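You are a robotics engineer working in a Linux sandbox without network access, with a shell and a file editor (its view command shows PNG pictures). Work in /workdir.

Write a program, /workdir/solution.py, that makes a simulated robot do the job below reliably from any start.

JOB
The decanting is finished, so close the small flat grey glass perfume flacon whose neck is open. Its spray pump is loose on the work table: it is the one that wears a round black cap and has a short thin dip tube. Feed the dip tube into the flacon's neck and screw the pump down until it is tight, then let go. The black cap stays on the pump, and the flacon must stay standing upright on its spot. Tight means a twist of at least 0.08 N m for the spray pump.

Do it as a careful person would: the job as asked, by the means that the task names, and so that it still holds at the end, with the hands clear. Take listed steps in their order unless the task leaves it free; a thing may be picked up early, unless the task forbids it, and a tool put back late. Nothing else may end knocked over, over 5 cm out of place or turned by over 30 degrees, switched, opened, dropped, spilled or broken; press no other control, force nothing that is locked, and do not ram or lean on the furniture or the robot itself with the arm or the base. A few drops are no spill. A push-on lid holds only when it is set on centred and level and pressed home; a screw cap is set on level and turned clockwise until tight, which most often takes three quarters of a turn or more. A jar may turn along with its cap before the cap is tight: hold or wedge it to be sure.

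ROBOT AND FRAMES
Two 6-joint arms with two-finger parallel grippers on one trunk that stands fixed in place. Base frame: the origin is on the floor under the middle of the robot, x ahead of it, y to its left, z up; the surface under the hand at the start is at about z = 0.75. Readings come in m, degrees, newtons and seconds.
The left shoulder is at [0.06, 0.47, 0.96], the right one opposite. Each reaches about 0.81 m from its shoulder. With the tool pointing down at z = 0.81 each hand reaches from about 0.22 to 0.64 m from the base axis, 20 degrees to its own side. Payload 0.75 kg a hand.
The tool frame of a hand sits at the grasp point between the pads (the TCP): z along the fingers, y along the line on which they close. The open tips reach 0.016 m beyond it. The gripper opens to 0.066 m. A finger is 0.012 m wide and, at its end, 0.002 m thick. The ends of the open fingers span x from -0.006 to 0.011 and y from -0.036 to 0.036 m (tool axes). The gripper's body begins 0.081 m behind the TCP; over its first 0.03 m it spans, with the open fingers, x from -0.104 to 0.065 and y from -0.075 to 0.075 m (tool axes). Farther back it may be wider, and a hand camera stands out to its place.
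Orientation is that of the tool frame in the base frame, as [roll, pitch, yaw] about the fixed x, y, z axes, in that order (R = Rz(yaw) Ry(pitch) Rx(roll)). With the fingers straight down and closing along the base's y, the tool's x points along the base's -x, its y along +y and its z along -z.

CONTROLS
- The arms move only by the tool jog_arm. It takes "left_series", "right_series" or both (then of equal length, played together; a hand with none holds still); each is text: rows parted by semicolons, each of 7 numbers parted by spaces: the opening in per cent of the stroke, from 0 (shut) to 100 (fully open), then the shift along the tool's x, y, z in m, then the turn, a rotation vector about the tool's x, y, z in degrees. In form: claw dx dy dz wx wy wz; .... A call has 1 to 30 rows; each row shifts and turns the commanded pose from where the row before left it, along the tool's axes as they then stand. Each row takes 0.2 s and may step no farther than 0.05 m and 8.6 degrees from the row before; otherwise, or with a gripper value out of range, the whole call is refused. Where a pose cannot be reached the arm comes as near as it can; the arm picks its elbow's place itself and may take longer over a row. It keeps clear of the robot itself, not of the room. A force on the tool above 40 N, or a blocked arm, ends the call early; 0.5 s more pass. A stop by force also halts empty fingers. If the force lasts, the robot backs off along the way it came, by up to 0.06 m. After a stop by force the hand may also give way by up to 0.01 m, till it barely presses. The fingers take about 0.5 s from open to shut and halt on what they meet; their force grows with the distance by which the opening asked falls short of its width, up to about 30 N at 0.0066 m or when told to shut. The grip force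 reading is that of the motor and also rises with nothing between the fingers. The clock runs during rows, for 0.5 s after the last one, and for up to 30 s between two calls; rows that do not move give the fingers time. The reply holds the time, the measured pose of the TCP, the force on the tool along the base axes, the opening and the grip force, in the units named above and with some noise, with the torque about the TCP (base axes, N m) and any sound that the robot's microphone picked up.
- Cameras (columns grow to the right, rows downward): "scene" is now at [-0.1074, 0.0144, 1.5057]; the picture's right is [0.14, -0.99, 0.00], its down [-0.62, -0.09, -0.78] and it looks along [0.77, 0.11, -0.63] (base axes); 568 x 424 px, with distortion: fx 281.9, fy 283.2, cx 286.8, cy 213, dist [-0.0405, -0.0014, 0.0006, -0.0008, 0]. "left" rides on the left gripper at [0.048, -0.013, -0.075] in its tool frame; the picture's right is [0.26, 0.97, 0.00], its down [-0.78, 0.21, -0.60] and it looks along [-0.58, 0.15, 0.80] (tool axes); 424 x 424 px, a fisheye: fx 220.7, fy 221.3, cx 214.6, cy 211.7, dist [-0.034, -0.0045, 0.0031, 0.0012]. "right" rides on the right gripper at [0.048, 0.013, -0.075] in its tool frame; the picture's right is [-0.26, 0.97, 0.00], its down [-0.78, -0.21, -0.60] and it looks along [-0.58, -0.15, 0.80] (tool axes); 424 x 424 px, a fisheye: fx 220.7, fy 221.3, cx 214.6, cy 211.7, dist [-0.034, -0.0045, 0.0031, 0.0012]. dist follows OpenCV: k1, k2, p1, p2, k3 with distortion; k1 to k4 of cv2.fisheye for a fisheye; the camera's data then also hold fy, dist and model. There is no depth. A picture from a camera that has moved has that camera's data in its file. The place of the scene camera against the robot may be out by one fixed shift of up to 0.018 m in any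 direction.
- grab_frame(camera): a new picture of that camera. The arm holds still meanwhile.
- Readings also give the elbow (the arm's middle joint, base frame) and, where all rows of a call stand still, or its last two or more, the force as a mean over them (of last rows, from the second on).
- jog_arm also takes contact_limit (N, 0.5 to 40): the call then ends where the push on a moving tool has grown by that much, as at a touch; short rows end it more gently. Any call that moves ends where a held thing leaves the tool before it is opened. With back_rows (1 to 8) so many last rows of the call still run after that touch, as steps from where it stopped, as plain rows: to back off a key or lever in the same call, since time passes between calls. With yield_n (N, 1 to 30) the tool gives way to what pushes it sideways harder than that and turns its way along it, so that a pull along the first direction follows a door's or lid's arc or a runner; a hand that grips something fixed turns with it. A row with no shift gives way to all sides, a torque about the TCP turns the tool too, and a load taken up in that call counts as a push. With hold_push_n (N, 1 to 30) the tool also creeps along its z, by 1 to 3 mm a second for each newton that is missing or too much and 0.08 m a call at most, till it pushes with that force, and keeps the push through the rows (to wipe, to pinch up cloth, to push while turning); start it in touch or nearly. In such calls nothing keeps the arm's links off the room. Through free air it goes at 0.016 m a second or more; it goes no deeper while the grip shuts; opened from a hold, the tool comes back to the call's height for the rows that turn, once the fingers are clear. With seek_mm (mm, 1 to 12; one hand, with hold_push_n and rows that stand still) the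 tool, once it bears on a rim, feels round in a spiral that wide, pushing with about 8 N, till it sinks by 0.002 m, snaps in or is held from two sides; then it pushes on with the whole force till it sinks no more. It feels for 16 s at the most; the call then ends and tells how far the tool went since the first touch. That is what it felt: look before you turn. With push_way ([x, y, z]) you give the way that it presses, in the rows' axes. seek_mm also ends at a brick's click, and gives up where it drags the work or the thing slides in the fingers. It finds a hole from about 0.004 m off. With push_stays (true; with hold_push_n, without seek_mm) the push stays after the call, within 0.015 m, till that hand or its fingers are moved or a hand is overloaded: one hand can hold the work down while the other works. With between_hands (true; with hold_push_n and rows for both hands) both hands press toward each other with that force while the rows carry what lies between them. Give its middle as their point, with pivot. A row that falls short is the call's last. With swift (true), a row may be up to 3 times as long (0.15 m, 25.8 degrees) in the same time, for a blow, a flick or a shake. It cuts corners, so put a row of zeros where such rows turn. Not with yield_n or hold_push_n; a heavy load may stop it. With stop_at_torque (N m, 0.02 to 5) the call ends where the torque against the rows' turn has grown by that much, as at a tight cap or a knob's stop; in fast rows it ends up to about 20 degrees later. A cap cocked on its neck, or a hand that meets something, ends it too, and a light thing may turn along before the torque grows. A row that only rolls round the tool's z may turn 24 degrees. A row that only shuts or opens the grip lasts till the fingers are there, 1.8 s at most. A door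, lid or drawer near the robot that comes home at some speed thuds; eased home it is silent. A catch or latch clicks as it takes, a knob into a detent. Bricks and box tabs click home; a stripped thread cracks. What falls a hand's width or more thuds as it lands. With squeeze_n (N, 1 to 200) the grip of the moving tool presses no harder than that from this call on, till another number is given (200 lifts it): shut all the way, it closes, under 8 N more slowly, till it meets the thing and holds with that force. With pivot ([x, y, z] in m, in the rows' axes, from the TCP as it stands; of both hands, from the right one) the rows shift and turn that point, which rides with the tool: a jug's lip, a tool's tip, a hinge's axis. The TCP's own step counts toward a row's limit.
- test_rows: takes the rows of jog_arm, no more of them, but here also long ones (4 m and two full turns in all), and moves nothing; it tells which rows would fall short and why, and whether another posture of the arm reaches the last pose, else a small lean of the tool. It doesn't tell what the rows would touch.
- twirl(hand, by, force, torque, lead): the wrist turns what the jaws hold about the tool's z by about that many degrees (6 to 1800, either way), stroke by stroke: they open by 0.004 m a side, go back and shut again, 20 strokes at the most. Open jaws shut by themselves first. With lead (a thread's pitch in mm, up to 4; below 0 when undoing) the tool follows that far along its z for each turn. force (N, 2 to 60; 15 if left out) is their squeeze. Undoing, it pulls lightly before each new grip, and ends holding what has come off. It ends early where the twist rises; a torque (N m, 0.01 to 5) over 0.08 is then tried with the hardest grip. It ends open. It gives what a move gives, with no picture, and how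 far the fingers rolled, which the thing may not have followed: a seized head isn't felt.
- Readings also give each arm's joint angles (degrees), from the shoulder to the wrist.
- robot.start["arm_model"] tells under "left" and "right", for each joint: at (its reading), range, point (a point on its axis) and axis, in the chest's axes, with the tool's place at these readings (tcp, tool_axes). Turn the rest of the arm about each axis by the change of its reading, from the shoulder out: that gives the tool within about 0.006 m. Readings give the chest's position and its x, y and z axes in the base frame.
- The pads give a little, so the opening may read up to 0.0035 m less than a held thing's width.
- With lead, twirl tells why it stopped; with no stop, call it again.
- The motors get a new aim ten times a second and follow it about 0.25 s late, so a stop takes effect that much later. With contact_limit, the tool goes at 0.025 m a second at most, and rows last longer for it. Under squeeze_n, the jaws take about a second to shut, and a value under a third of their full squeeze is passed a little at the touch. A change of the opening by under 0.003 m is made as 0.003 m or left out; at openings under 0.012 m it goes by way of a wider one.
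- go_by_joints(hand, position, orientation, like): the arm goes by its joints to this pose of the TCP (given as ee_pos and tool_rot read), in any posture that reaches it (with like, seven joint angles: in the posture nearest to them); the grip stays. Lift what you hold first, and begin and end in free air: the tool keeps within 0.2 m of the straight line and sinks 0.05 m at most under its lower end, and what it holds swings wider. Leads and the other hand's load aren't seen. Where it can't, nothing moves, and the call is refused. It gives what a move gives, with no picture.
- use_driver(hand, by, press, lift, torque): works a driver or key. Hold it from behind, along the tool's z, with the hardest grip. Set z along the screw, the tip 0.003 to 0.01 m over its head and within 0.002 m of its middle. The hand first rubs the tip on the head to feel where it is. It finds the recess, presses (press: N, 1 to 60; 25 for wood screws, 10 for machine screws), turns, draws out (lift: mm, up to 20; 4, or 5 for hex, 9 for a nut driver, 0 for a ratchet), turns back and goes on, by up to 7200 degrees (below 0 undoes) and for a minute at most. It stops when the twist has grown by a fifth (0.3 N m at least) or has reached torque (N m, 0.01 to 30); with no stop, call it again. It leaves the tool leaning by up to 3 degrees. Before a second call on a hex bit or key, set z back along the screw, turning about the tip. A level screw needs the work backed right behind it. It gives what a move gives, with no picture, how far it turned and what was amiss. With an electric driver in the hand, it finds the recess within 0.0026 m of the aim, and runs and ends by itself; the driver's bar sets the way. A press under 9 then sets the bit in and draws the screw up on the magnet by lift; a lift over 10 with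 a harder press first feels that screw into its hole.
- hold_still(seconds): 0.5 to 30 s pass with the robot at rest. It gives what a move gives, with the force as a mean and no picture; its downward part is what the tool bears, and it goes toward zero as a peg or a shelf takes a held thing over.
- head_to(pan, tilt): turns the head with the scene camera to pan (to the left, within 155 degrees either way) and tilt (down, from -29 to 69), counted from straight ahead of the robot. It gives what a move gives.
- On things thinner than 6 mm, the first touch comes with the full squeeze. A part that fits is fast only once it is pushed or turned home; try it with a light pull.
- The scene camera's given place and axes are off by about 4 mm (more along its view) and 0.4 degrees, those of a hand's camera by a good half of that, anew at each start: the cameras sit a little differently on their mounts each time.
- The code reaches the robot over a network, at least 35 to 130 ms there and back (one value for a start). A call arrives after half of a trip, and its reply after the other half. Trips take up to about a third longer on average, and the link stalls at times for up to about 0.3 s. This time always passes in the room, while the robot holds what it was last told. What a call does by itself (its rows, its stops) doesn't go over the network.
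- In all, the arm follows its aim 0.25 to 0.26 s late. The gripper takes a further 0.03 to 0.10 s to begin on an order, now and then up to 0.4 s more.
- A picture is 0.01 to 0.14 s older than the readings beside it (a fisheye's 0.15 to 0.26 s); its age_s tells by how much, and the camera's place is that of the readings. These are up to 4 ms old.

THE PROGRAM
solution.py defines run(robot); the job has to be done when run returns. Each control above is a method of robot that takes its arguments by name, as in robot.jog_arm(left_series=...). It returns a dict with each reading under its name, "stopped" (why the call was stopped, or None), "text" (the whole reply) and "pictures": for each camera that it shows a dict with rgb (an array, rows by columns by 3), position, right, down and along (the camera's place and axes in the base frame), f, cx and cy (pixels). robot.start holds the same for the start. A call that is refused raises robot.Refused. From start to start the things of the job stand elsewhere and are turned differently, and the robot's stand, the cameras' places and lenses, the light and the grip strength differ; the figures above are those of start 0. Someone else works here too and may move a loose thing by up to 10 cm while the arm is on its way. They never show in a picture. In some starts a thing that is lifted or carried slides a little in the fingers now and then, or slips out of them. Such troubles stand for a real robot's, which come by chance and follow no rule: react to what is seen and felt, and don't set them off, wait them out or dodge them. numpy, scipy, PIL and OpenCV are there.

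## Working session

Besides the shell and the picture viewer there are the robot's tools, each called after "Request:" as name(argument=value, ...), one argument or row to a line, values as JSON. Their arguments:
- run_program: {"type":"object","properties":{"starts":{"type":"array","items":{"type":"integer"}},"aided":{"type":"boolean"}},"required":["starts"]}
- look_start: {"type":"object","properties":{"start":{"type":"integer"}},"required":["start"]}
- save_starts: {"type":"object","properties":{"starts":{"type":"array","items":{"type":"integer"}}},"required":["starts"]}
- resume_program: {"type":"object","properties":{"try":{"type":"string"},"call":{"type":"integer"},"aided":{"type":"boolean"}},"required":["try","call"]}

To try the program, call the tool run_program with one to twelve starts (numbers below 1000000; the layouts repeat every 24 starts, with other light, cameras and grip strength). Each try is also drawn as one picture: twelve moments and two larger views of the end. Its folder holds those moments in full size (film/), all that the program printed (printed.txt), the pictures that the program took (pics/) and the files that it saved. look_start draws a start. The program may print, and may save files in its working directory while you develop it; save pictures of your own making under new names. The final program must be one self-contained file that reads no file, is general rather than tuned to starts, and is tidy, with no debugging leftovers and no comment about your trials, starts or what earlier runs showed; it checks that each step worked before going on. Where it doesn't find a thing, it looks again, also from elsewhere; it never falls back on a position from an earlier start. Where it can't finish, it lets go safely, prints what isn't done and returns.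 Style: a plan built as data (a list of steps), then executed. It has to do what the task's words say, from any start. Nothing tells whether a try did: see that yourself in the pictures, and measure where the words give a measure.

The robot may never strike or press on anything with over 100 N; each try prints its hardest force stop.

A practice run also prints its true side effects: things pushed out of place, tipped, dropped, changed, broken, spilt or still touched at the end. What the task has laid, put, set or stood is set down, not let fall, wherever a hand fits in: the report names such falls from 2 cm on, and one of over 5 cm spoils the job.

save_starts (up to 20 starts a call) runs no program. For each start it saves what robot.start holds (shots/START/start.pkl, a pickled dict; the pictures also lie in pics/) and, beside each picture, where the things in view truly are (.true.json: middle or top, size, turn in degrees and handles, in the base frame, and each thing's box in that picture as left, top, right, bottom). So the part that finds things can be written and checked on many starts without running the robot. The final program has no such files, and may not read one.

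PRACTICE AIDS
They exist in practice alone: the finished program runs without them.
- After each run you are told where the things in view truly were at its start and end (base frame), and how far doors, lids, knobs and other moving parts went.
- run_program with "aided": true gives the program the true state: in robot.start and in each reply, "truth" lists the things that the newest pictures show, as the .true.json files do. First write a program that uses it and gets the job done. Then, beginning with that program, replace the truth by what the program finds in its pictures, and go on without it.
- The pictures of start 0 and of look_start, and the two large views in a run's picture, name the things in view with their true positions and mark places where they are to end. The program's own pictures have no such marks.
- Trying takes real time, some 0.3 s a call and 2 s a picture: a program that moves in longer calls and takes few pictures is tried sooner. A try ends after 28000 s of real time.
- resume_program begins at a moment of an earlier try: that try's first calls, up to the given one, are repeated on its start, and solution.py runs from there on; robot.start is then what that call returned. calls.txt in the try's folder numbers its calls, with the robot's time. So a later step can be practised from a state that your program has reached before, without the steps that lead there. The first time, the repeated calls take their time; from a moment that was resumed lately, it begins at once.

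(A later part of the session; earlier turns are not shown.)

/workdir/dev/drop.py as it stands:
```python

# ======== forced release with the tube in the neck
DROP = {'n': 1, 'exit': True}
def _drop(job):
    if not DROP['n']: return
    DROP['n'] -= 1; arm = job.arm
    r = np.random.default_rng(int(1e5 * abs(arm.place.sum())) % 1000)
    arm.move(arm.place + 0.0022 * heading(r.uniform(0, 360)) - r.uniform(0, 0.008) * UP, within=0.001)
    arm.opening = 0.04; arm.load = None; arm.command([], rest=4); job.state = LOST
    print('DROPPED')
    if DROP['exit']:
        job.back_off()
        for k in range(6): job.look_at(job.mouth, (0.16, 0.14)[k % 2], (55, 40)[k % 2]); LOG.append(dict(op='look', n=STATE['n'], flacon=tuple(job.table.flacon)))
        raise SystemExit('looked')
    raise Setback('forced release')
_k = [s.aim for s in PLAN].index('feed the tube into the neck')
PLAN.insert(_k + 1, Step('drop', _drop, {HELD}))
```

```bash
cd /workdir && cat src/b_vision.py
```

```text
# ---------------------------------------------------------------- vision

CAP_SHAPE = np.vstack([ring(CAP_RADIUS, -CAP_HALF), ring(CAP_RADIUS, CAP_HALF - 0.0005)])
PUMP_SHAPE = np.vstack([CAP_SHAPE, ring(0.001, TUBE_END, 6)])
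BODY_SHAPE = np.vstack([slab(FLACON_HALF_WIDTH, FLACON_HALF_DEPTH, 0.003, 0.001 - FLACON_HEIGHT),
                        slab(FLACON_HALF_WIDTH, FLACON_HALF_DEPTH, 0.003, -0.0115),
                        slab(0.0235, 0.009, 0.0025, -0.0075)])
NECK_SHAPE = np.vstack([ring(0.0048, 0), ring(0.0048, -0.007)])
# The corners of a wide open finger's outline, in the tool's frame.
FINGER_OUTLINE = np.array([[0.013, 0.0472, -0.008], [0.0093, 0.033, 0.016],
                           [-0.001, 0.033, 0.016], [-0.008, 0.033, -0.02]])

# How glass looks across its outline: stations in mm, from the inside outward, and what each step from one to the
# next counts if it begins greyer than the last station, grows brighter, changes its tint or changes its brightness.
Profile = namedtuple("Profile", "shape count stations weights")
BODY = Profile(BODY_SHAPE, 64, [-3.5, -1.8, -0.6, 0.6, 1.8, 3.2, 5.5],
               [[0.13, 0.17, 0.10, -0.07, -0.19, -0.21],
                [-0.06, 0.09, 0.04, 0.04, -0.01, 0.03],
                [0.02, 0.15, 0.34, 0.17, -0.06, -0.29],
                [0.03, 0.05, 0.17, 0.11, -0.13, -0.17]])
NECK = Profile(NECK_SHAPE, 32, [-2.0, -0.8, 0.8, 2.0, 3.5],
               [[0.11, 0.03, -0.04, -0.02],
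                [-0.05, 0.26, 0.18, -0.13],
                [-0.06, 0.14, 0.14, -0.03],
                [-0.11, 0.14, 0.18, -0.11]])
LAYERS = {"red": (1, 0, 0), "blue": (0, 0, 1), "light": (0.33, 0.34, 0.33),
          "pale": (-1, 0, 1), "grey": (-2, 2.6, -0.6)}
MAP_STEP = 0.002
LEAD = 0.15                             # the least score in the head's picture that is worth following
PUMP_SURE, FLACON_SURE = 0.7, 0.35      # the least scores that count anywhere on the table
PUMP_SEEN, FLACON_SEEN = 0.55, 0.6      # and those that confirm a thing where it is expected
TUBE_SEEN, CLOSED_SEEN, FINGERS_SEEN = 0.8, 0.75, 0.22
CAP_SEEN, BODY_SEEN = 0.3, 0.15         # the least shares of the two in the closed flacon's score

Sight = namedtuple("Sight", "place axes score")
NOTHING = Sight(np.array([0.4, 0.0, TABLE]), np.eye(3), 0.0)


def ranked(sights):
    return sorted([*sights, NOTHING], key=lambda sight: -sight.score)


class View:
    """One picture, the camera that took it and, for a hand's camera, that hand's pose and opening."""

    def __init__(self, picture, hand=None, correction=0.0):
        self.picture, self.hand = picture, hand
        self.eye = np.array(picture["position"], float) + correction
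        u, _, v = np.linalg.svd(np.column_stack([picture[k] for k in ("right", "down", "along")]))
        self.axes = u @ v
        self.layers = {}
        tints, light = self.layer("grey", 1.5), self.layer("light", 1.5)
        wooden = (tints < -0.2) & (tints > -0.9) & (light > 4)
        self.wood_tint = np.median(tints[wooden]) if wooden.any() else -0.4
        self.wood_light = np.median(light[wooden]) if wooden.any() else 4.8

    def pixel_at(self, point):
        """The size of a pixel, in metres, at a point."""
        return length(point - self.eye) / self.picture["f"]

    def at_height(self, sight, z):
        """A sighting slid along its line of sight to a known height."""
        ray = sight.place - self.eye
        return sight._replace(place=self.eye + ray * (z - self.eye[2]) / ray[2])

    def project(self, points):
        x, y, z = np.moveaxis((points - self.eye) @ self.axes, -1, 0)
        p, k = self.picture, self.picture["dist"]
        if p["model"] == "fisheye":
            r = np.hypot(x, y) + 1e-12
            t = np.arctan2(r, z)
            gain = t * np.polyval([k[3], k[2], k[1], k[0], 1], t * t) / r
            u, v = x * gain, y * gain
        else:
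            x, y = x / z, y / z
            r2 = x * x + y * y
            gain = np.polyval([k[4], k[1], k[0], 1], r2)
            u = x * gain + 2 * k[2] * x * y + k[3] * (r2 + 2 * x * x)
            v = y * gain + 2 * k[3] * x * y + k[2] * (r2 + 2 * y * y)
        return np.stack([u * p["f"] + p["cx"], v * p["fy"] + p["cy"]], -1)

    def shows(self, points):
        """Whether the lines of sight to these points lie in the picture and pass the hand's own fingers."""
        pixels, size = self.project(points), np.array(self.picture["rgb"].shape[1::-1])
        shown = ((pixels > 3) & (pixels < size - 4)).all(-1)
        if self.hand:
            place, axes, opening = self.hand
            shown &= length(pixels - [self.picture["cx"], self.picture["cy"]]) < 1.02 * self.picture["f"]
            eye, rays = (self.eye - place) @ axes, (points - self.eye) @ axes
            for face in (0.012, 0.007, 0.002, -0.003, -0.008):
                hit = eye + rays * (face - eye[0]) / np.minimum(rays[..., :1], -1e-6)
                shown &= (hit[..., 2] > 0.019) | ((np.abs(hit[..., 1]) < opening / 2 - 0.001) & (hit[..., 2] > -0.055))
        return shown

    def layer(self, name, blur):
        """One mix of the logarithms of the colours."""
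        if (name, blur) not in self.layers:
            logs = np.log(cv2.GaussianBlur(np.float32(self.picture["rgb"]), (0, 0), blur) + 10)
            self.layers[name, blur] = logs @ np.float32(LAYERS[name])
        return self.layers[name, blur]

    def at(self, name, blur, pixels):
        return cv2.remap(self.layer(name, blur), np.float32(pixels), None,
                         cv2.INTER_LINEAR, borderMode=cv2.BORDER_REPLICATE)

    def greyness(self, blur, pixels):
        """About 0 on the table's wood, 1 on what is black, grey or white, and -1 on what is red."""
        return np.clip(1.25 * (1 - self.at("grey", blur, pixels) / self.wood_tint), -1, 1)

    def wood(self, pixels):
        return np.clip(4 * (0.85 - np.abs(self.greyness(1.0, pixels))), 0, 1)

    def glass(self, pixels, wood=0.0, full=1.0):
        """From 0 on wood of the given greyness to 1 on what is greyer by `full` without being dark."""
        bright = np.clip(4 * (self.at("light", 1.0, pixels) - self.wood_light + 0.75), 0, 1)
        return np.clip((self.greyness(1.0, pixels) - wood) / full, 0, 1) * bright

    def across(self, points, normals, places, axes):
        """Pixels of a model's points for many poses, their normals in the picture, and weights for their mean."""
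        pixels = self.project(places[:, None] + points @ axes.transpose(0, 2, 1))
        steps = self.project(places[0] + (points + 1e-4 * normals) @ axes[0].T) - pixels[0]
        shown = self.shows(places[0] + (points + 0.001 * normals) @ axes[0].T)
        return pixels, unit(steps), shown / max(shown.sum(), 0.7 * len(shown))


def outline(shape, eye, count):
    """Points and outward normals on the silhouette of a convex shape."""
    centre = shape.mean(0)
    seen = (shape - eye) @ frame(centre - eye, np.array([0.31, 0.52, 0.79]))
    flat = seen[:, :2] / seen[:, 2:]
    first = cv2.convexHull(np.float32(flat), returnPoints=False).ravel()
    second = np.roll(first, -1)
    run = np.r_[0, np.cumsum(length(flat[second] - flat[first]))]
    where = np.interp((np.arange(count) + 0.5) / count * run[-1], run, np.arange(len(run)))
    a, b = shape[first[where.astype(int)]], shape[second[where.astype(int)]]
    points = a + (b - a) * (where % 1)[:, None]
    normals = unit(np.cross(b - a, points - eye))
    return points, normals * np.sign(((points - centre) * normals).sum(1, keepdims=True))


def scaled(points, factors):
    """Copies of an outline, shrunk or grown about its middle."""
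    return points.mean(0) + np.multiply.outer(factors, points - points.mean(0))


def cap_score(view, places, axes, width):
    """How much darker the picture is on the cap's wall than beside it; the glossy top may have any shade."""
    def steps(points, normals):
        pixels, normals, weights = view.across(points, normals, places, axes)
        outer, inner = pixels + normals * width, pixels - normals * width
        red, blue = (view.at(name, 0.6 * width, outer) - view.at(name, 0.6 * width, inner) for name in ("red", "blue"))
        return red, np.maximum(np.abs(red), np.abs(red - blue)), weights

    eye = (view.eye - places[0]) @ axes[0]
    points, normals = outline(CAP_SHAPE, eye, 64)
    darker, other, weights = steps(points, normals)
    on_top = (points[:, 2] < 1e-6 - CAP_HALF) & (eye[2] < -CAP_HALF)
    marks = np.where(on_top, 0.75 * np.tanh(other / 0.5), np.tanh(darker / 0.5))
    if on_top.any():
        near = points[on_top] * [-1, -1, 1]
        facing = near[:, :2] @ eye[:2] > CAP_RADIUS ** 2
        marks[:, on_top] += 0.6 * facing * np.tanh(steps(near, normals[on_top])[0] / 0.5)
    return marks @ weights


def finger_score(view, places, axes, width):
    """How much darker the picture is on the wide open fingers than beside them."""
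    side = np.array([1, -1])[:, None, None]
    corners = FINGER_OUTLINE * side ** np.array([0, 1, 0])
    edge, along = np.divmod(np.r_[0.3:0.92:10j, 1.2:1.8:10j, 2.05:2.6:10j], 1)
    runs = np.diff(corners, axis=1)[:, edge.astype(int)]
    points = corners[:, edge.astype(int)] + along[:, None] * runs
    normals = unit(np.cross(points - (view.eye - places[0]) @ axes[0], side * runs))
    pixels, normals, _ = view.across(np.vstack(points), np.vstack(normals), places, axes)
    outer, inner = (view.at("red", 0.6 * width, pixels + normals * step) for step in (width, -width))
    return np.tanh((outer - inner) / 0.8).mean(1)


def tube_ridge(view, places, axes, width, stations):
    """How much whiter the picture is on the pump's axis than beside it, at these stations."""
    eye = (view.eye - places[0]) @ axes[0]
    pixels, normals, _ = view.across(np.outer(stations, UP), unit(np.cross(UP, eye)), places, axes)
    aside = normals * (width + 0.0012 / view.pixel_at(places[0]))
    ridge = 0
    for name in ("blue", "pale"):
        on, left, right = (view.at(name, 0.6 * width, pixels + s) for s in (0, aside, -aside))
        ridge = ridge + on - np.maximum(left, right)
    return ridge


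def pump_score(view, places, axes, width, shown=TUBE_END):
    """A black cap with a white tube, of which so much, counted from the cap's middle, is in the open."""
    score = cap_score(view, places, axes, width)
    stations = np.linspace(HOUSING_END - 0.002, TUBE_END - 0.002, 14)
    if shown > stations[1]:
        ridge = tube_ridge(view, places, axes, width, stations[stations < shown])
        score = score + 0.6 * np.tanh(ridge / 0.3).mean(1)
    if shown >= TUBE_END:
        ends = tube_ridge(view, places, axes, width, TUBE_END + width * view.pixel_at(places[0]) * np.array([-1, 1, 2]))
        score = score + 0.15 * np.tanh((ends[:, 0] - np.maximum(ends[:, 1:].max(1), 0)) / 0.6)
    return score


def glass_score(view, places, axes, width):
    """How well the flacon's silhouette parts grey glass from brown wood of a like brightness."""
    eye = (view.eye - places[0]) @ axes[0]
    pixels, normals, weights = view.across(*outline(BODY_SHAPE, eye, 96), places, axes)
    blur = 0.6 * width
    outer, inner = pixels + normals * width, pixels - normals * width
    grey = view.greyness(blur, inner) - np.maximum(view.greyness(blur, outer), -0.15)
    step = np.abs(view.at("light", blur, inner) - view.at("light", blur, outer))
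    return (np.tanh(grey / 0.5) * np.clip(2 - step / 0.5, 0, 1)) @ weights


def profile_score(profile, view, places, axes, width):
    """How well a close picture follows the profile of a glass part's outline."""
    eye, scale = (view.eye - places[0]) @ axes[0], max(1.0, width / 1.5)
    pixels, normals, weights = view.across(*outline(profile.shape, eye, profile.count), places, axes)
    stations = np.array(profile.stations) * 0.001 * scale / view.pixel_at(places[0] + profile.shape.mean(0))
    pixels = np.float32(pixels)[:, :, None] + np.float32(normals[:, None] * stations[:, None])
    grey, light = (view.at(name, blur * scale, pixels.reshape(len(places), -1, 2)).reshape(pixels.shape[:3])
                   for name, blur in (("grey", 1.0), ("light", 0.7)))
    tint = grey / np.float32(view.wood_tint)
    outer = np.minimum(tint[..., -1:], 1.12)
    greyer = np.tanh((outer - tint[..., :-1]) / (0.45 * np.maximum(outer, 0.35))) * np.clip(outer / 0.2, 0, 1)
    brighter = np.tanh(np.diff(light) / 0.12)
    marks = np.concatenate([greyer, brighter, np.tanh(np.abs(np.diff(tint)) / 0.2), np.abs(brighter)], -1)
    return marks @ np.float32(profile.weights).ravel() @ weights


def body_score(view, places, axes, width):
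    return profile_score(BODY, view, places, axes, width)


def open_score(view, places, axes, width):
    """The flacon with its bare neck."""
    return body_score(view, places, axes, width) + profile_score(NECK, view, places, axes, width)


def capped_score(view, places, axes, width):
    """A cap that stands on the neck of a flacon."""
    return cap_score(view, places + SEATED * axes[..., 2], axes * [1, -1, -1], width)


def closed_score(view, places, axes, width):
    return capped_score(view, places, axes, width) + body_score(view, places, axes, width)


def mark(score, view, place, axes, width=1.5):
    return float(score(view, place[None], axes[None], width)[0])


def fit(score, view, guess, moves, doubt, widths, count):
    """Refine a pose by cross-entropy search, judging edges over so many pixels in each round.

    Each row of `moves` is a shift and a turn that span the search at first; `doubt` tells for
    each of them how many times as far the guess may plausibly be off."""
    random = np.random.default_rng(0)
    mean, cover = np.zeros(6), np.eye(6)
    for width in widths:
        tries = mean + random.standard_normal((count, 6)) @ np.linalg.cholesky(cover + 1e-9 * np.eye(6)).T
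        tries[0] = mean
        shifts, turns = np.hsplit(tries @ moves, 2)
        marks = score(view, guess.place + shifts, turn(turns) @ guess.axes, width)
        marks = marks - 0.004 * ((tries / doubt) ** 2).sum(1)
        best = tries[np.argsort(-marks)[:count // 10]] - mean
        mean, cover = mean + best.mean(0), 0.3 * cover + 0.7 * best.T @ best / len(best)
    place, axes = guess.place + mean @ moves[:, :3], turn(mean @ moves[:, 3:]) @ guess.axes
    return Sight(place, axes, mark(score, view, place, axes, widths[-1]))


def refine(score, view, guess, shift, lean, spin=0.0, depth=0.0, pitch=0.0):
    """Fit a thing that is known to about `shift` metres across the line of sight and `depth` along it.

    In degrees, it may `lean` sideways, `pitch` toward the camera and `spin` about the vertical."""
    across, upward, along = frame(guess.place - view.eye, UP).T
    moves = block_diag([shift * across, shift * upward, depth * along],
                       [lean * np.cross(across, UP), pitch * across, spin * UP])
    first = max(1.5, 0.8 * shift / view.pixel_at(guess.place))
    widths = np.round(2 * np.geomspace(first, 1.5, 4)) / 2
    return fit(score, view, guess, moves, 1, [*np.repeat(widths, 3), 1.5, 1.5], 240)


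def track(score, view, before, play):
    """A thing within `play` metres of where it was before, unless it has plainly shifted."""
    same = refine(score, view, before, play, 1000 * play, 1000 * play)
    shifted = refine(score, view, before, 0.003, 3, 3)
    return shifted if shifted.score > same.score + 0.1 else same


def offsets(reach, step=0.0028):
    """A grid of offsets within a circle, the nearest first."""
    grid = choices(*[np.arange(-(reach // step), reach // step + 1) * step] * 2).T
    return grid[np.argsort(length(grid))][:np.sum(length(grid) <= reach)]


def scan(score, view, places, axes, tolerance=0.0025):
    """The best of these places for a thing that is turned this way, judged roughly."""
    width = max(1.0, round(2 * tolerance / view.pixel_at(places[0])) / 2)
    marks = score(view, places, np.broadcast_to(axes, (len(places), 3, 3)), width)
    return Sight(places[np.argmax(marks)], axes, marks.max())


def seek(score, view, guess, reach, turns):
    """Fit a thing that may be `reach` off across the line of sight, and turned by any of these rotation vectors."""
    places = guess.place + offsets(reach) @ frame(guess.place - view.eye, UP).T[:2]
    starts = [scan(score, view, places, axes) for axes in turn(turns) @ guess.axes]
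    return ranked(refine(score, view, start, 0.003, 2, spin=3, depth=0.004, pitch=2)
                  for start in [guess, *ranked(starts)[:min(3, len(starts))]])[0]


def seek_open(view, guess):
    """The flacon with its bare neck; an arm's readings may put it some centimetres from the guess."""
    basis = frame(guess.place - view.eye, UP).T
    tiles = choices((-0.045, -0.015, 0.015, 0.045), (-0.03, 0, 0.03), (-0.025, 0, 0.025)).T @ basis
    starts = [scan(body_score, view, guess.place + tile + offsets(0.021) @ basis[:2], axes)
              for tile in tiles for axes in about("z", (-10, 0, 10)) @ guess.axes]
    sights = [refine(body_score, view, start, 0.003, 3, spin=4, depth=0.005, pitch=2)
              for start in standing(view, starts)[:8]]
    return standing(view, [refine(open_score, view, sight, 0.002, 1.5, spin=2, depth=0.003, pitch=1)
                           for sight in standing(view, sights)[:3]])[0]


def standing(view, sights):
    """Sightings of the flacon, the best first, each marked down unless it is evenly bright with wood round its foot."""
    def weigh(sight):
        points, normals = outline(BODY_SHAPE, (view.eye - sight.place) @ sight.axes, 64)
        foot = (points + 0.006 * normals)[None, points[:, 2] < -0.7 * FLACON_HEIGHT]
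        inside = sight.place + scaled(points, (0.2, 0.4, 0.6, 0.8)) @ sight.axes.T
        wood = share(view, view.wood, sight.place + foot @ sight.axes.T)
        mottled = np.ma.array(view.at("light", 1.0, view.project(inside)), mask=~view.shows(inside)).std() or 1.0
        return sight._replace(score=sight.score * min(1, wood / 0.65) * np.interp(mottled, (0.24, 0.36), (1, 0)))

    return ranked(map(weigh, sights))


def seek_closed(view, guess, reach, tilt=np.eye(3), lean=3):
    """The flacon with the cap on its neck, within reach of a guess and turned any way; None if it is not there."""
    def upright(sight):
        return sight._replace(axes=tilt @ about("z", azimuth(sight.axes[:, 0])))

    flacon = seek(closed_score, view, upright(guess), reach, np.outer(range(-90, 90, 10), UP))
    flacon = refine(closed_score, view, upright(flacon), 0.0015, lean, spin=3, depth=0.005, pitch=lean)
    cap, body = (mark(score, view, flacon.place, flacon.axes) for score in (capped_score, body_score))
    return flacon if cap > CAP_SEEN and body > BODY_SEEN and cap + body > CLOSED_SEEN else None


def mounting_error(view):
    """How far a hand's camera sits from its stated place, in the tool's frame, by where it sees the open fingers."""
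    place, axes, opening = view.hand
    across = offsets(0.008, 0.001) @ view.axes.T[:2]
    starts = [scan(finger_score, view, place + across + depth * view.axes[:, 2], axes, 0.001)
              for depth in np.linspace(-0.012, 0.012, 13)]
    seen = ranked(fit(finger_score, view, start, np.diag([0.001] * 3 + [0] * 3), 4, [2] * 3 + [1.5] * 3 + [1] * 3, 200)
                  for start in ranked(starts)[:4])[0]
    return (place - seen.place) @ axes * (seen.score > FINGERS_SEEN and opening > 0.065)


def table_map(centre, half, z):
    x, y = (np.arange(c - h, c + h, MAP_STEP) for c, h in zip(centre, np.broadcast_to(half, 2)))
    return np.stack([*np.meshgrid(x, y, indexing="ij"), np.full((len(x), len(y)), z)], -1)


def disc(radius):
    return cv2.getStructuringElement(cv2.MORPH_ELLIPSE, (2 * int(radius / MAP_STEP) + 1,) * 2)


def share(view, measure, points):
    """The mean of a measure over those of the points that the picture shows."""
    shown = view.shows(points)
    return float((measure(view.project(points)) * shown).sum() / max(shown.sum(), 0.6 * shown.size))


def blobs(view, grid, values, size):
    """Places of a map where a patch stands out from the bare wood round it, the plainest first."""
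    shown = view.shows(grid)
    values = np.where(shown, values, np.median(values[shown]) if shown.any() else 0)
    values = cv2.GaussianBlur(np.float32(values), (0, 0), 0.003 / MAP_STEP)
    stands = cv2.morphologyEx(values, cv2.MORPH_TOPHAT, disc(size))
    stands = cv2.GaussianBlur(stands, (0, 0), 0.3 * size / MAP_STEP)
    peaks = (stands == cv2.dilate(stands, disc(0.6 * size))) & (stands > 0.05)
    marks = [height * share(view, view.wood, spot + ring(1.5 * size, 0, 48)[None]) ** 2
             for spot, height in zip(grid[peaks], stands[peaks])]
    return grid[peaks][np.argsort(marks)[::-1][:5]]


def search(score, shape, view, spots, poses):
    """Fits of a thing that rests on bare wood at one of the spots, turned like one of the poses."""
    found, sag = [], 0.006 if view.hand else 0.001
    for spot in spots:
        pixel = view.pixel_at(spot)
        widths = [max(1.0, round(2 * w / pixel) / 2) for w in (0.0025, 0.0016, 0.001)]
        starts = ranked(scan(score, view, spot + offsets(0.015) @ np.eye(3)[:2], axes) for axes in poses)
        sight = ranked(fit(score, view, start, np.diag([0.002, 0.002, sag, 0, 0, 5]), [4, 4, 1, 1, 1, 4],
                           np.repeat(widths, 3), 120) for start in starts[:3])[0]
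        points, normals = outline(shape, (view.eye - sight.place) @ sight.axes, 48)
        around = sight.place + (points + max(0.006, 3.5 * pixel) * normals)[None] @ sight.axes.T
        found.append(sight._replace(score=sight.score * min(1, 1.3 * share(view, view.wood, around)) ** 2))
    return found


def search_pump(view, centre, half):
    """Sightings of the lying pump within a window on the table, the best first."""
    grid = table_map(centre, half, TABLE + CAP_RADIUS)
    spots = blobs(view, grid, -view.at("red", 0.6, view.project(grid)), 0.02)
    poses = [frame(heading(a), UP) for a in np.arange(0, 360, 7.5)]
    found = search(pump_score, PUMP_SHAPE, view, spots, poses)
    return ranked(view.at_height(sight, TABLE + CAP_RADIUS) for sight in found)


def search_flacon(view, centre, half):
    """Sightings of the standing flacon within a window on the table, the best first."""
    grid = table_map(centre, np.add(half, 0.03), TABLE + FLACON_HEIGHT / 2)
    spots = blobs(view, grid, view.glass(view.project(grid)), 0.035) + UP * FLACON_HEIGHT / 2
    poses = about("z", range(0, 180, 12))
    found = []
    for sight in search(glass_score, BODY_SHAPE, view, spots, poses):
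        points, _ = outline(BODY_SHAPE, (view.eye - sight.place) @ sight.axes, 48)
        rings = sight.place + scaled(points, (1.3, 0.3, 0.6, 0.8)) @ sight.axes.T
        wood = max(0, np.percentile(view.greyness(1.0, view.project(rings[:1])), 35))
        glassy = share(view, partial(view.glass, wood=wood, full=0.35), rings[1:])
        whole = min(1, 1.3 * view.shows(rings).mean())
        found.append(sight._replace(score=sight.score * min(1, 1.1 * glassy) ** 3 * whole ** 2))
    return ranked(view.at_height(sight, TABLE + FLACON_HEIGHT) for sight in found)


def search_any_flacon(view, centre, half):
    """The same where the cap may stand on its neck and hide much of it."""
    sights = search_flacon(view, centre, half)
    closed = view.hand and sights[0].score > 0.1 and seek_closed(view, sights[0], 0.01)
    return [closed] if closed else sights
```

```bash
cd /workdir && sed -i "s/'exit': True/'exit': False/" dev/drop.py && ./build.sh aid drop && cat dev/aid.py && cat src/a_geometry.py && cat src/d_planning.py
```

```text
2008 solution.py


# ======== development wrapper
import pickle, traceback, sys
np.set_printoptions(precision=4, suppress=True, linewidth=170)
LOG = []; STATE = {'n': 0, 'truth': {}, 'time': 0}
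NAMES = {'small perfume flacon': 'F', 'round flacon cap': 'C', 'spray pump': 'P'}
def _mm(v): return np.round(np.asarray(v) * 1000, 1)
_call = Link.call
def call(self, control, **a):
    r = _call(self, control, **a); STATE['n'] += 1; STATE['time'] = self.readings.get('time')
    T = {}
    for t in r.get('truth') or []:
        if t['name'] in NAMES:
            k = NAMES[t['name']]
            if k == 'P':
                c = [x for x in r['truth'] if x['name'] == 'round flacon cap']
                if not c or length(np.array(c[0]['centre']) - t['centre']) > 0.035: continue
            T[k] = (np.array(t['centre']), t['yaw'], t['tilt'])
    if control == 'grab_frame':
        STATE['truth'] = T
        for p in r['pictures'].values(): p['n'] = STATE['n']; p['cam'] = a['camera']; p['truth'] = T; p['boxes'] = {NAMES[t['name']]: t.get('box') for t in r.get('truth') or [] if NAMES.get(t['name']) in T and length(np.array(t['centre']) - T[NAMES[t['name']]][0]) < 1e-6}
        print('  [%d t=%.0f] %s' % (STATE['n'], STATE['time'], a['camera']), ' '.join('%s%s y%.0f t%.0f' % (k, _mm(v[0]).astype(int), v[1], v[2]) for k, v in sorted(T.items())))
    elif r.get('stopped') or r.get('sound'): print('  [%d] stop' % STATE['n'], r.get('stopped'), r.get('sound'))
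    odd = [l for l in r.get('text', '').split('\n') if l and not l.startswith(('left', 'right', 'time:', 'chest', 'head', 'truth'))]
    if odd and control != 'grab_frame': print('  [%d] TEXT' % STATE['n'], ' | '.join(odd)[:300])
    return r
Link.call = call
def _kind(score): return 'flacon' if score in (body_score, open_score) else 'closed' if score is closed_score else 'pump'
_refine = refine
def refine(score, view, guess, *a, **k):
    s = _refine(score, view, guess, *a, **k); kind = _kind(score); T = view.picture.get('truth', {})
    t = T.get('F' if kind != 'pump' else 'C'); e = _mm(s.place - t[0] - (0.026 * UP if kind != 'pump' else 0)) if t else None
    if not STATE.get('seek'): print('      %s %.2f moved %s err %s ax %s' % (kind, s.score, _mm(s.place - guess.place), e, s.axes[:, 2].round(2)), 'yaw %.0f' % wrap(azimuth(s.axes[:, 0]) - t[1], 180) if t and kind != 'pump' else '')
    if not STATE.get('seek'): LOG.append(dict(op='refine', kind=kind, n=view.picture.get('n'), guess=tuple(guess), args=a, kw=getattr(score, 'keywords', {}), out=tuple(s), step=STATE.get('step')))
    return s
_seek = seek
def seek(score, view, guess, *a, **k):
    STATE['seek'] = True; s = _seek(score, view, guess, *a, **k); STATE['seek'] = False; kind = _kind(score); T = view.picture.get('truth', {})
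    t = T.get('F' if kind != 'pump' else 'C'); e = _mm(s.place - t[0] - (0.026 * UP if kind != 'pump' else 0)) if t else None
    print('      seek %s %.2f moved %s err %s ax %s' % (kind, s.score, _mm(s.place - guess.place), e, s.axes[:, 2].round(2)))
    LOG.append(dict(op='seek', kind=kind, n=view.picture.get('n'), guess=tuple(guess), args=a, out=tuple(s), step=STATE.get('step')))
    return s
PICS = {}
def _logged(f, kind):
    def g(view, centre, half):
        r = f(view, centre, half); s = r[0]
        print('      search %s %.2f/%.2f %s az %.0f' % (kind, s.score, r[1].score if len(r) > 1 else 0, _mm(s.place), azimuth(s.axes[:, 0 if kind == 'flacon' else 2])))
        LOG.append(dict(op='search', kind=kind, n=view.picture.get('n'), args=(centre, half), out=tuple(s), step=STATE.get('step')))
        return r
    return g
search_pump, search_flacon = _logged(search_pump, 'pump'), _logged(search_flacon, 'flacon')
_view = View.__init__
def _init(self, picture, hand=None, correction=0.0):
    _view(self, picture, hand, correction); picture = dict(picture, hand=hand, position=self.eye); PICS[picture.get('n', -len(PICS))] = picture
_mount = mounting_error
def mounting_error(view):
    e = _mount(view); print('  mounting', _mm(e)); return e
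_seek_open = seek_open
def seek_open(view, guess):
    STATE['seek'] = True; s = _seek_open(view, guess); STATE['seek'] = False; t = view.picture.get('truth', {}).get('F')
    print('      seek open %.2f moved %s err %s ax %s' % (s.score, _mm(s.place - guess.place), _mm(s.place - t[0] - 0.026 * UP) if t else None, s.axes[:, 2].round(2)))
    LOG.append(dict(op='seek', kind='flacon', n=view.picture.get('n'), guess=tuple(guess), args=(), out=tuple(s), step=STATE.get('step'))); return s
View.__init__ = _init
def _trace(cls, name, show):
    f = getattr(cls, name)
    def g(self, *a, **k):
        r = f(self, *a, **k); print('   ', name, show(self, r, *a)); return r
    setattr(cls, name, g)
_best = lambda s, r: [(round(float(p[0]), 1), p[1].side, [int(x) for x in p[2]]) for a in s.arms for p in [min((p for p in r if p[1] is a), key=lambda p: p[0])]]
_trace(Job, 'plan_carry', _best); _trace(Job, 'plan_slide', _best)
_trace(Job, 'plan_feed_grip', _best)
_trace(Job, 'plan_feed', lambda s, r: (r[0], r[1].round(3), r[2][:, 2].round(2), r[2][:, 0].round(2)))
_trace(Arm, 'shut', lambda s, r, f: (s.side, float(s.read('gripper_width')), float(s.read('grip_force')), s.place, s.read('ft_force')))
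_sight_mouth = Job.sight_mouth
def sight_mouth(self, shown):
    n0 = len(LOG); r = _sight_mouth(self, shown)
    T = STATE['truth']; out = '    sight_mouth way %s tube %s' % (_mm(r[0]), r[1].round(3)); true = None
    if len(T) == 3:
        true = T['F'][0] + 0.026 * UP - T['C'][0], unit(T['P'][0] - T['C'][0])
        out += ' TRUE %s %s t%s ERR %s' % (_mm(true[0]), true[1].round(2), T['C'][2], _mm(r[0] - true[0]))
    LOG.append(dict(op='mouth', n=STATE['n'], first=n0, shown=shown, out=r, true=true)); print(out)
    return (true[0], r[1]) if CHEAT and true else r
Job.sight_mouth = sight_mouth
_trace(Job, 'plan_stroke', lambda s, r: (r.arm.side, r.span, r.first[:, 2].round(2), r.first[:, 0].round(2)))
_trace(Stroke, 'learn', lambda s, r, *a: 'lean %.1f tilt %s drift %s' % (np.degrees(s.leans[a[0]][1]), turn_vector(s.arm.tilt).round(1), _mm(s.drift)))
_trace(Job, 'twist', lambda s, r, *a: 'followed %.0f spun %.0f turned %.0f %s' % (r, s.spun, s.turned, a))
_trace(Job, 'seat_collar', lambda s, r, h: 'over by %.1f' % (1e3 * (s.arm.place[2] - h)))
_trace(Job, 'capped', lambda s, r, v, *a: '%s cap %.2f body %.2f' % (r, mark(capped_score, v, *s.table.flacon[:2]), mark(body_score, v, *s.table.flacon[:2])))
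_trace(Arm, 'move', lambda s, r, p, *a: '%s to %s miss %s F %s call %d' % (s.side, _mm(p), _mm(s.place - p), s.read('ft_force').round(0), STATE['n']) if not STATE.get('lower') else '\b')
_lower = Arm.lower
def lower(self, *a, **k):
    STATE['lower'] = True; out = sys.stdout; sys.stdout = open('/dev/null', 'w'); z = self.place[2]
    try: r = _lower(self, *a, **k)
    finally: STATE['lower'] = False; sys.stdout = out
    print('    lower', r, 'by %.1f' % ((z - self.place[2]) * 1e3), _mm(self.place), self.read('ft_force').round(0), 'call', STATE['n']); return r
Arm.lower = lower
def _pushy(name):
    f = getattr(Arm, name)
    def g(self, *a, **k):
        F = self.read('ft_force').round(0); z = _mm(self.place); r = f(self, *a, **k); print('   ', name, z, F, '->', _mm(self.place), self.read('ft_force').round(0), 'strain', self.strain.round(1), 'call', STATE['n'])
        if name == 'bear_along':
            T = [self.read('ft_torque')]
            for _ in range(EXTRA): self.command([], rest=1); T.append(self.read('ft_torque'))
            LOG.append(dict(op='bear', n=STATE['n'], T=np.array(T), F=self.read('ft_force'), axes=self.axes, place=self.place, joints=self.joints, strain=self.strain, rows=len(a[0]), grip=float(self.read('grip_force')), side=self.side))
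        if PEEK and name == 'bear_along': self.link.call('grab_frame', camera=self.side)
        return r
    setattr(Arm, name, g)
_pushy('relax'); _pushy('bear_along')
_command = Arm.command
def command(self, aims, *a, **k):
    before = (self.aim.copy(), self.joints, self.place, self.strain); r = _command(self, aims, *a, **k)
    LOG.append(dict(op='cmd', n=STATE['n'], side=self.side, before=before, aim=self.aim.copy(), joints=self.joints, place=self.place, strain=self.strain, bias=self.bias.copy(), F=self.read('ft_force'), text=self.link.readings.get('text', '')[:200]))
    return r
Arm.command = command
def _marked(step):
    def action(job):
        if STATE['n'] > 900: raise SystemExit('too many calls')
        STATE['step'] = step.aim; print('== call', STATE['n'], 't', STATE['time']); return step.action(job)
    return step._replace(action=action)
PLAN[:] = [_marked(s) for s in PLAN]
_run = run
def run(robot):
    out = sys.stdout; sys.stdout = open('debug.txt', 'w')
    try:
        if robot.start['time'] > 1: resume(robot)
        _run(robot)
    except BaseException: traceback.print_exc(file=sys.stdout)
    finally:
        pickle.dump((LOG, PICS), open('log.pkl', 'wb')); sys.stdout.close(); sys.stdout = out
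        print(''.join(open('debug.txt').readlines()[-1:])[:200])

def resume(robot):
    aims = {}; print(robot.start.keys())
    if 'arm_model' not in robot.start: robot.start['arm_model'] = pickle.load(open('/workdir/shots/0/start.pkl', 'rb'))['arm_model']
    for side in ('left', 'right'):
        place = np.array(robot.start[side + '_ee_pos']) + 0.02 * UP; rot = robot.start[side + '_tool_rot']
        r = robot.go_by_joints(hand=side, position=list(place), orientation=list(rot), like=list(robot.start[side + '_joint angles'])); robot.start.update(r)
        aims[side] = Linkage(robot.start, side).joints(place, Rotation.from_euler('xyz', rot, degrees=True).as_matrix())
    robot.start['pictures'] = {c: robot.grab_frame(camera=c)['pictures'][c] for c in ('scene', 'left', 'right')}
    _init = Job.__init__
    def init(self, robot):
        _init(self, robot); self.state = ON_NECK
        for arm in self.arms: arm.aim = aims[arm.side]; print(arm.side, 'strain', arm.strain)
        F = [t for t in robot.grab_frame(camera='left')['truth'] + robot.grab_frame(camera='right')['truth'] if t['name'] == 'small perfume flacon'][0]
        self.table.flacon = Sight(np.array(F['centre']) + 0.026 * UP + [0.004, -0.004, 0], about('z', F['yaw']), 1)
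        self.feeds = [0]
    Job.__init__ = init
EXTRA = 0; CHEAT = False; PEEK = False
"""Close the small perfume flacon: feed its spray pump into the neck and screw it tight."""
from collections import namedtuple
from functools import partial
from itertools import product

import cv2
import numpy as np
from scipy.linalg import block_diag
from scipy.spatial.transform import Rotation

UP = np.array([0.0, 0.0, 1.0])
LEVEL = np.array([1.0, 1.0, 0.0])
TABLE = 0.75

# The pump, measured along its axis from the middle of its black cap.
CAP_RADIUS, CAP_HALF, HOUSING_END, TUBE_END = 0.011, 0.014, 0.022, 0.047
# The flacon, measured from the middle of its mouth.
FLACON_HEIGHT, FLACON_HALF_WIDTH, FLACON_HALF_DEPTH = 0.052, 0.027, 0.0115
SEATED = 0.008          # height of the cap's middle over the mouth when the pump sits on the thread


class Setback(Exception):
    """A step did not work out."""


# ---------------------------------------------------------------- geometry

def unit(v):
    v = np.asarray(v, float)
    return v / np.linalg.norm(v, axis=-1, keepdims=True)


def length(v):
    return np.linalg.norm(v, axis=-1)


def turn(vector):
    """Rotation matrix of a rotation vector in degrees."""
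    return Rotation.from_rotvec(vector, degrees=True).as_matrix()


def turn_vector(matrix):
    return Rotation.from_matrix(matrix).as_rotvec(degrees=True)


def about(axis, degrees):
    """Rotation matrices about one of the base axes."""
    angle = np.radians(np.asarray(degrees, float))
    k = "xyz".index(axis)
    i, j = (k + 1) % 3, (k + 2) % 3
    matrix = np.zeros(angle.shape + (3, 3))
    matrix[..., k, k] = 1
    matrix[..., i, i] = matrix[..., j, j] = np.cos(angle)
    matrix[..., j, i], matrix[..., i, j] = np.sin(angle), -np.sin(angle)
    return matrix


def apply(matrix, vector):
    return (matrix @ np.asarray(vector, float)[..., None])[..., 0]


def heading(degrees):
    return about("z", degrees)[..., 0]


def azimuth(v):
    return np.degrees(np.arctan2(v[..., 1], v[..., 0]))


def wrap(degrees, period=360):
    return (degrees + period / 2) % period - period / 2


def frame(z, y):
    z = unit(z)
    y = unit(y - z * (y @ z))
    return np.column_stack([np.cross(y, z), y, z])


def righting(direction):
    """The least rotation that points a downward direction straight down."""
    return turn(np.degrees(np.cross(direction, -UP)))


def leaning(toward, lean, spin=0.0):
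    """Tool axes with the fingers `lean` degrees off the vertical, pointing to the azimuth `toward`.

    With no spin the hand camera is on the lower side."""
    return about("z", toward) @ about("y", 180.0 - np.asarray(lean)) @ about("z", spin)


def ring(radius, z, count=24):
    return heading(np.arange(count) * 360 / count) * radius + z * UP


def slab(a, b, chamfer, z):
    return np.array([[i * x, j * y, z] for i in (1, -1) for j in (1, -1)
                     for x, y in ((a, b - chamfer), (a - chamfer, b))])


def choices(*ranges):
    """Every combination of the given values, as one array for each range."""
    return np.array(list(product(*ranges)), float).T


# ---------------------------------------------------------------- planning

DECK_EDGE, DECK_TOP = 0.22, 0.795       # the robot's own platform
CAP_TOP = TABLE + FLACON_HEIGHT + SEATED + CAP_HALF + 0.002
WOOD_TINTS = 0.28                       # bare wood strays this far from its usual tint
CLUTTER_TOP = 0.93                      # whatever is not bare wood may stand this high
MAT_BORDER, OVERHANG = 0.03, 0.02       # ahead it begins with a flat mat; at the sides rims may jut out
GLARE = 40                              # looking this way, the lamp's reflection hides the white tube
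PAD = np.array([0.001, 0.0, 0.009])     # where the cap's middle lies between the fingers
FINGERTIP = np.array([0.0025, 0.0, 0.016])
PICK_OPENING, SNUG_OPENING = 0.036, 0.029
NUDGE = 0.005                           # where there is no other way, a finger may ease the flacon aside this far
HOVER = 0.075                           # this far over a grip the hand clears the flacon
FEED_SLANT = 35                         # the lean of the grip that can stand the pump upright

# Balls that cover a finger (outward from the pad, along z, radius) and the rest of a hand (x, y, z, radius).
FINGER_BALLS = np.array([[0.002, 0.010, 0.006], [0.005, -0.002, 0.008], [0.007, -0.017, 0.011],
                         [0.011, -0.036, 0.016], [0.015, -0.060, 0.022]])
HAND_BALLS = np.array([[0, y, -0.097, 0.024] for y in (-0.055, -0.02, 0.02, 0.055)] + [
    [0.048, 0, -0.090, 0.022], [-0.05, 0, -0.115, 0.025], [-0.083, 0, -0.105, 0.028],
    [0, 0, -0.14, 0.04], [0, 0, -0.2, 0.045]])
TIP_CORNERS = np.array(list(product((-0.006, 0.011), (-0.02, 0.02), (0.016,))))
FINGERTIPS = 4                          # so many of the balls come first and may reach the table


def balls(arm, joints, opening, load=None):
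    """Centres and radii of balls that cover an arm, the wider the less sure their place is."""
    place, axes, elbow, wrist = arm.linkage.posture(joints)
    half = max(opening / 2, CAP_RADIUS)
    hand = np.vstack([[[0.002, side * (half + y), z, r] for y, z, r in FINGER_BALLS for side in (1, -1)],
                      HAND_BALLS])
    if load:
        hand = np.vstack([hand, [*load.place, CAP_HALF], [*(load.place + TUBE_END * load.axes[:, 2]), 0.002]])
    centres = place[..., None, :] + hand[:, :3] @ np.swapaxes(axes, -1, -2)
    forearm = wrist[..., None, :] + np.linspace(0.25, 1, 4)[:, None] * (elbow - wrist)[..., None, :]
    radii = hand[:, 3] + np.minimum(0.05 * length(hand[:, :3]), 0.008)
    return np.concatenate([centres, forearm], -2), np.r_[radii, [0.05] * 4]


def gap_between(first, second):
    """The least gap between two sets of balls."""
    distances = length(first[0][..., :, None, :] - second[0][..., None, :, :])
    return (distances - first[1][:, None] - second[1]).min((-1, -2))


def shortfall(value, wanted, scale):
    return (np.maximum(wanted - value, 0) / scale) ** 2


def upward(axes):
    """The way by which a tool rises by one metre and keeps what it leaves midway between its fingers."""
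    way = UP - axes[..., 2:, 1] * axes[..., 1]
    return way / np.maximum(way[..., 2:], 0.5)


class Table:
    """What stands in the arms' way: the clutter round the bare wood, the robot's deck and the flacon."""

    def __init__(self, view):
        self.flacon = None
        self.chart(view)

    def chart(self, view):
        """Map the bare wood that reaches out from the robot, passing over small things and narrow inlets."""
        grid = table_map((0.4, 0.0), (0.45, 0.6), TABLE)
        tint = view.at("grey", 1.0, view.project(grid)) - view.wood_tint
        wood = cv2.morphologyEx(np.uint8(np.abs(tint) < WOOD_TINTS), cv2.MORPH_OPEN, disc(0.008))
        square = np.ones_like(disc(0.045))
        bare = cv2.morphologyEx(wood, cv2.MORPH_CLOSE, square) | (grid[..., 0] < DECK_EDGE + 0.04)
        bare = cv2.morphologyEx(np.minimum.accumulate(bare), cv2.MORPH_OPEN, square)
        inside, outside = (cv2.distanceTransform(np.uint8(m), cv2.DIST_L2, 5) for m in (bare, 1 - bare))
        self.corner, self.free = grid[0, 0, :2], (inside - outside) * MAP_STEP

    def align(self, view):
        """Shift the chart by as much as the camera that drew it misplaces the flacon."""
        seen = search_flacon(view, self.flacon.place, 0.03)[0]
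        error = (seen.place - self.flacon.place)[:2]
        if seen.score > LEAD and length(error) < 0.045:
            self.corner = self.corner - error

    def room(self, points):
        """The level distance to the nearest clutter."""
        cells = np.clip((points[..., :2] - self.corner) / MAP_STEP, 0, np.array(self.free.shape) - 1).astype(int)
        return self.free[cells[..., 0], cells[..., 1]]

    def from_flacon(self, points):
        half = np.array([FLACON_HALF_WIDTH, FLACON_HALF_DEPTH])
        local = (points - self.flacon.place) @ about("z", azimuth(self.flacon.axes[:, 0]))
        aside = np.maximum(np.abs(local[..., :2]) - half, 0)
        return np.hypot(length(aside), np.maximum(points[..., 2] - TABLE - FLACON_HEIGHT + 0.006, 0))

    def gap_to_cap(self, cover):
        """The least gap between a set of balls and a pump that may stand on the flacon's neck."""
        spot = self.flacon.place[:2] if self.flacon else (-1, 0)
        return gap_between(cover, (np.array([[*spot, CAP_TOP - CAP_HALF]]), np.array([0.018])))

    def gap_to_flacon(self, cover):
        centres, radii = cover
        return (self.from_flacon(centres) - radii).min(-1) if self.flacon else 1.0

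    def gap_to_clutter(self, cover):
        """The least gap between a set of balls and the table, the deck or what stands round the bare wood."""
        centres, radii = cover
        x, z = centres[..., 0], centres[..., 2]
        room = self.room(centres) + np.interp(np.abs(centres[..., 1]), (0.2, 0.25), (MAT_BORDER, -OVERHANG))
        gaps = [np.where(np.arange(len(radii)) < FINGERTIPS, 1.0, z - TABLE),
                np.hypot(np.maximum(x - DECK_EDGE, 0), np.maximum(z - DECK_TOP, 0)),
                np.hypot(np.maximum(room, 0), np.maximum(z - CLUTTER_TOP, 0))]
        return (np.min(gaps, 0) - radii).min(-1)

    def gap(self, cover):
        return np.minimum(self.gap_to_clutter(cover), self.gap_to_flacon(cover))

    def cost(self, arm, places, axes, opening, rise=0.0, flacon=True):
        """How awkward tool poses are, together with the poses `rise` above them; infinite where they cannot be."""
        total = 0
        for height in {0.0, rise / 2, rise}:
            joints = arm.linkage.joints(places + height * upward(axes), axes)
            slack, cover = arm.linkage.slack(joints), balls(arm, joints, opening)
            fixed, loose = self.gap_to_clutter(cover), self.gap_to_flacon(cover) if flacon else 1.0
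            gap, possible = np.minimum(fixed, loose), (slack > 0) & (np.minimum(fixed, loose + NUDGE) > -0.003)
            here = (shortfall(slack, 12, 8) + shortfall(joints[..., 4], 28, 12)
                    + shortfall(gap, 0.02, 0.008) + shortfall(gap, 0.007, 0.002))
            total = np.maximum(total, np.where(possible, here, np.inf))
        return total


def lowest_tip(axes):
    """How far the lowest fingertip lies over the tool's origin."""
    return (TIP_CORNERS @ axes[..., 2, :, None])[..., 0].min(-1)


def grip_pose(cap, tube, slant, spin, roll=0.0):
    """Tool poses that take a lying pump by its cap, slanted toward the tube and rolled about it."""
    axes = about("z", tube) @ about("x", roll) @ leaning(0.0, slant, spin)
    places = cap - axes @ PAD
    lowest = lowest_tip(axes) - axes[..., 2, :] @ PAD + CAP_RADIUS
    return places + axes[..., 2] * (np.maximum(0.0015 - lowest, 0) / axes[..., 2, 2])[..., None], axes


def feed_pose(mouth, toward, height):
    """Tool poses that hold the pump upright with the cap's middle this far over the mouth."""
    axes = leaning(toward, 90.0 - FEED_SLANT)
    return mouth + height * UP - axes @ PAD, axes


def screw_place(cap, axes):
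    """Where the tool grips the upright cap, high enough to keep the fingertips off the flacon."""
    return cap + 0.007 * UP - axes @ PAD


class Hole:
    """The odds of where a hole truly lies, as offsets from the place at which it was seen."""

    def __init__(self, clearance):
        self.clearance = clearance
        self.spots = offsets(0.003 + clearance, 0.4 * clearance) @ np.eye(3)[:2]
        self.odds = 1 / (1 + (length(self.spots) / 0.0018) ** 2) ** 2

    def fits(self, offset):
        return np.exp(-(length((self.spots - offset)[..., :2]) / self.clearance) ** 2)

    def likeliest(self):
        return self.spots[np.argmax(self.fits(self.spots[:, None]) @ self.odds)]

    def missed(self, offset):
        self.odds *= 1 - 0.9 * self.fits(offset)


class Stroke:
    """A clockwise turn of a tool about the upright cap, corrected by how the hand's camera sees the cap along it."""

    def __init__(self, arm, first, span):
        self.arm, self.first, self.span = arm, first, span
        self.caps, self.leans = {}, {}  # what was seen at each share of the stroke
        self.drift = np.zeros(3)        # how far the flacon has been dragged from its spot
        self.pull = np.zeros(3)

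    def axes(self, share):
        return self.arm.tilt @ about("z", -self.span * np.asarray(share)) @ self.first

    def learn(self, share, eye, cap):
        """Take in one of three sightings of the cap; only its lean across the line of sight is trusted."""
        across = unit(np.cross(UP, cap.place - eye))
        self.drift = self.drift + (cap.place - self.caps.get(share, cap.place)) * LEVEL / 3
        self.caps[share], self.leans[share] = cap.place, (across[:2], across @ cap.axes[:, 2])
        sides, leans = map(np.array, zip(*self.leans.values()))
        lean = np.linalg.solve(sides.T @ sides + 0.05 * np.eye(2), sides.T @ leans)
        self.arm.tilt = turn(np.degrees(np.cross(UP, np.r_[lean, 1.0])))

    def shift(self, way):
        self.caps = {share: place + way for share, place in self.caps.items()}
        self.drift = self.drift + way * LEVEL

    def renew(self, cap):
        """Begin at the cap's new place, and from now on pull against the way that it was dragged."""
        dragged = cap - self.caps[0.0]
        self.shift(dragged)
        self.pull = np.clip(self.pull - 0.9 * dragged, -0.007, 0.007) * LEVEL

    def pose(self, share):
        curve = np.polyfit(list(self.caps), list(self.caps.values()), 2)
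        axes = self.axes(share)
        return screw_place(np.power.outer(share, [2, 1, 0]) @ curve, axes), axes

    def path(self, share, angle, step):
        """The joints along so many degrees of the stroke, from the share of it at which the tool stands."""
        shares = share + np.linspace(0, angle / self.span, 1 + max(round(abs(angle) / step), 1))
        places, axes = self.pose(shares)
        joints = self.arm.linkage.joints(places + np.outer(shares, self.pull * (angle > 0)), axes)
        return joints[1:] - joints[0] + self.arm.joints


def viewpoints(arm, target):
    """Tool poses that have the target in the part of the hand's picture beyond the fingers, and the lines of sight."""
    toward, lean, spin, distance = choices(range(0, 360, 15), range(0, 81, 10), (0, 180), (0.13, 0.16, 0.2, 0.25))
    axes = leaning(toward, lean, spin)
    sight = unit([0.033, 0, 0.016] - arm.camera) * distance[:, None]
    return target - apply(axes, arm.camera + sight), axes, apply(axes, sight)


def elevation(sight):
    return np.degrees(np.arcsin(-unit(sight)[..., 2]))


def dazzle(sight):
    """How much a line of sight runs into the glare on the table."""
    return shortfall(np.hypot(wrap(azimuth(sight) - GLARE), 0.7 * (elevation(sight) - 25)), 45, 10)


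def cheapest(costs, what):
    if not np.isfinite(np.min(costs)):
        raise Setback(f"there is no room or reach to {what}")
    return np.unravel_index(np.argmin(costs), np.shape(costs))


def route(table, arm, other, goal):
    """Joint corners of the shortest way to a goal that stays high and clear of the table's things and the other arm."""
    def exits(joints):
        place, axes, _, _ = arm.linkage.posture(joints)
        options = [joints - [0, lift, 0, 0, 0, 0] for lift in (0, 5, 12, 22, 35)]
        options += list(arm.linkage.joints(place + np.outer([0.06, 0.12], 0.5 * UP - axes[:, 2]), axes))
        return [q for q in options if q is options[0] or (arm.linkage.slack(q) > -9 and np.abs(q - joints).max() < 50)]

    start, others = arm.joints, balls(other, other.joints, other.opening, other.load)
    ways = []
    for out, back in product(exits(start), exits(goal)):
        corners = np.array([start, out, back, goal])
        path = np.vstack([np.linspace(a, b, n) for a, b, n in zip(corners, corners[1:], (5, 30, 5))])
        cover = balls(arm, path, arm.opening, arm.load)
        lowest = (cover[0][..., 2] - cover[1]).min(-1) - CAP_TOP
        gaps = np.array([table.gap(cover), gap_between(cover, others), lowest, table.gap_to_cap(cover)])
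        wanted = np.minimum(np.minimum(gaps[:, :1], gaps[:, -1:]) - 0.002, 0.025)
        lack = np.maximum(wanted - gaps, 0).max()
        unease = shortfall(gaps[3, 5:-5], 0.07, 0.004).mean() + shortfall(lowest[5:-5], 0.02, 0.006).mean()
        ways.append((1e4 * lack + unease + np.abs(np.diff(corners, axis=0)).max(1).sum(), lack, corners[1:]))
    _, lack, corners = min(ways, key=lambda way: way[0])
    if lack > 0.015:
        raise Setback(f"the {arm.side} arm has no clear way")
    return corners
```

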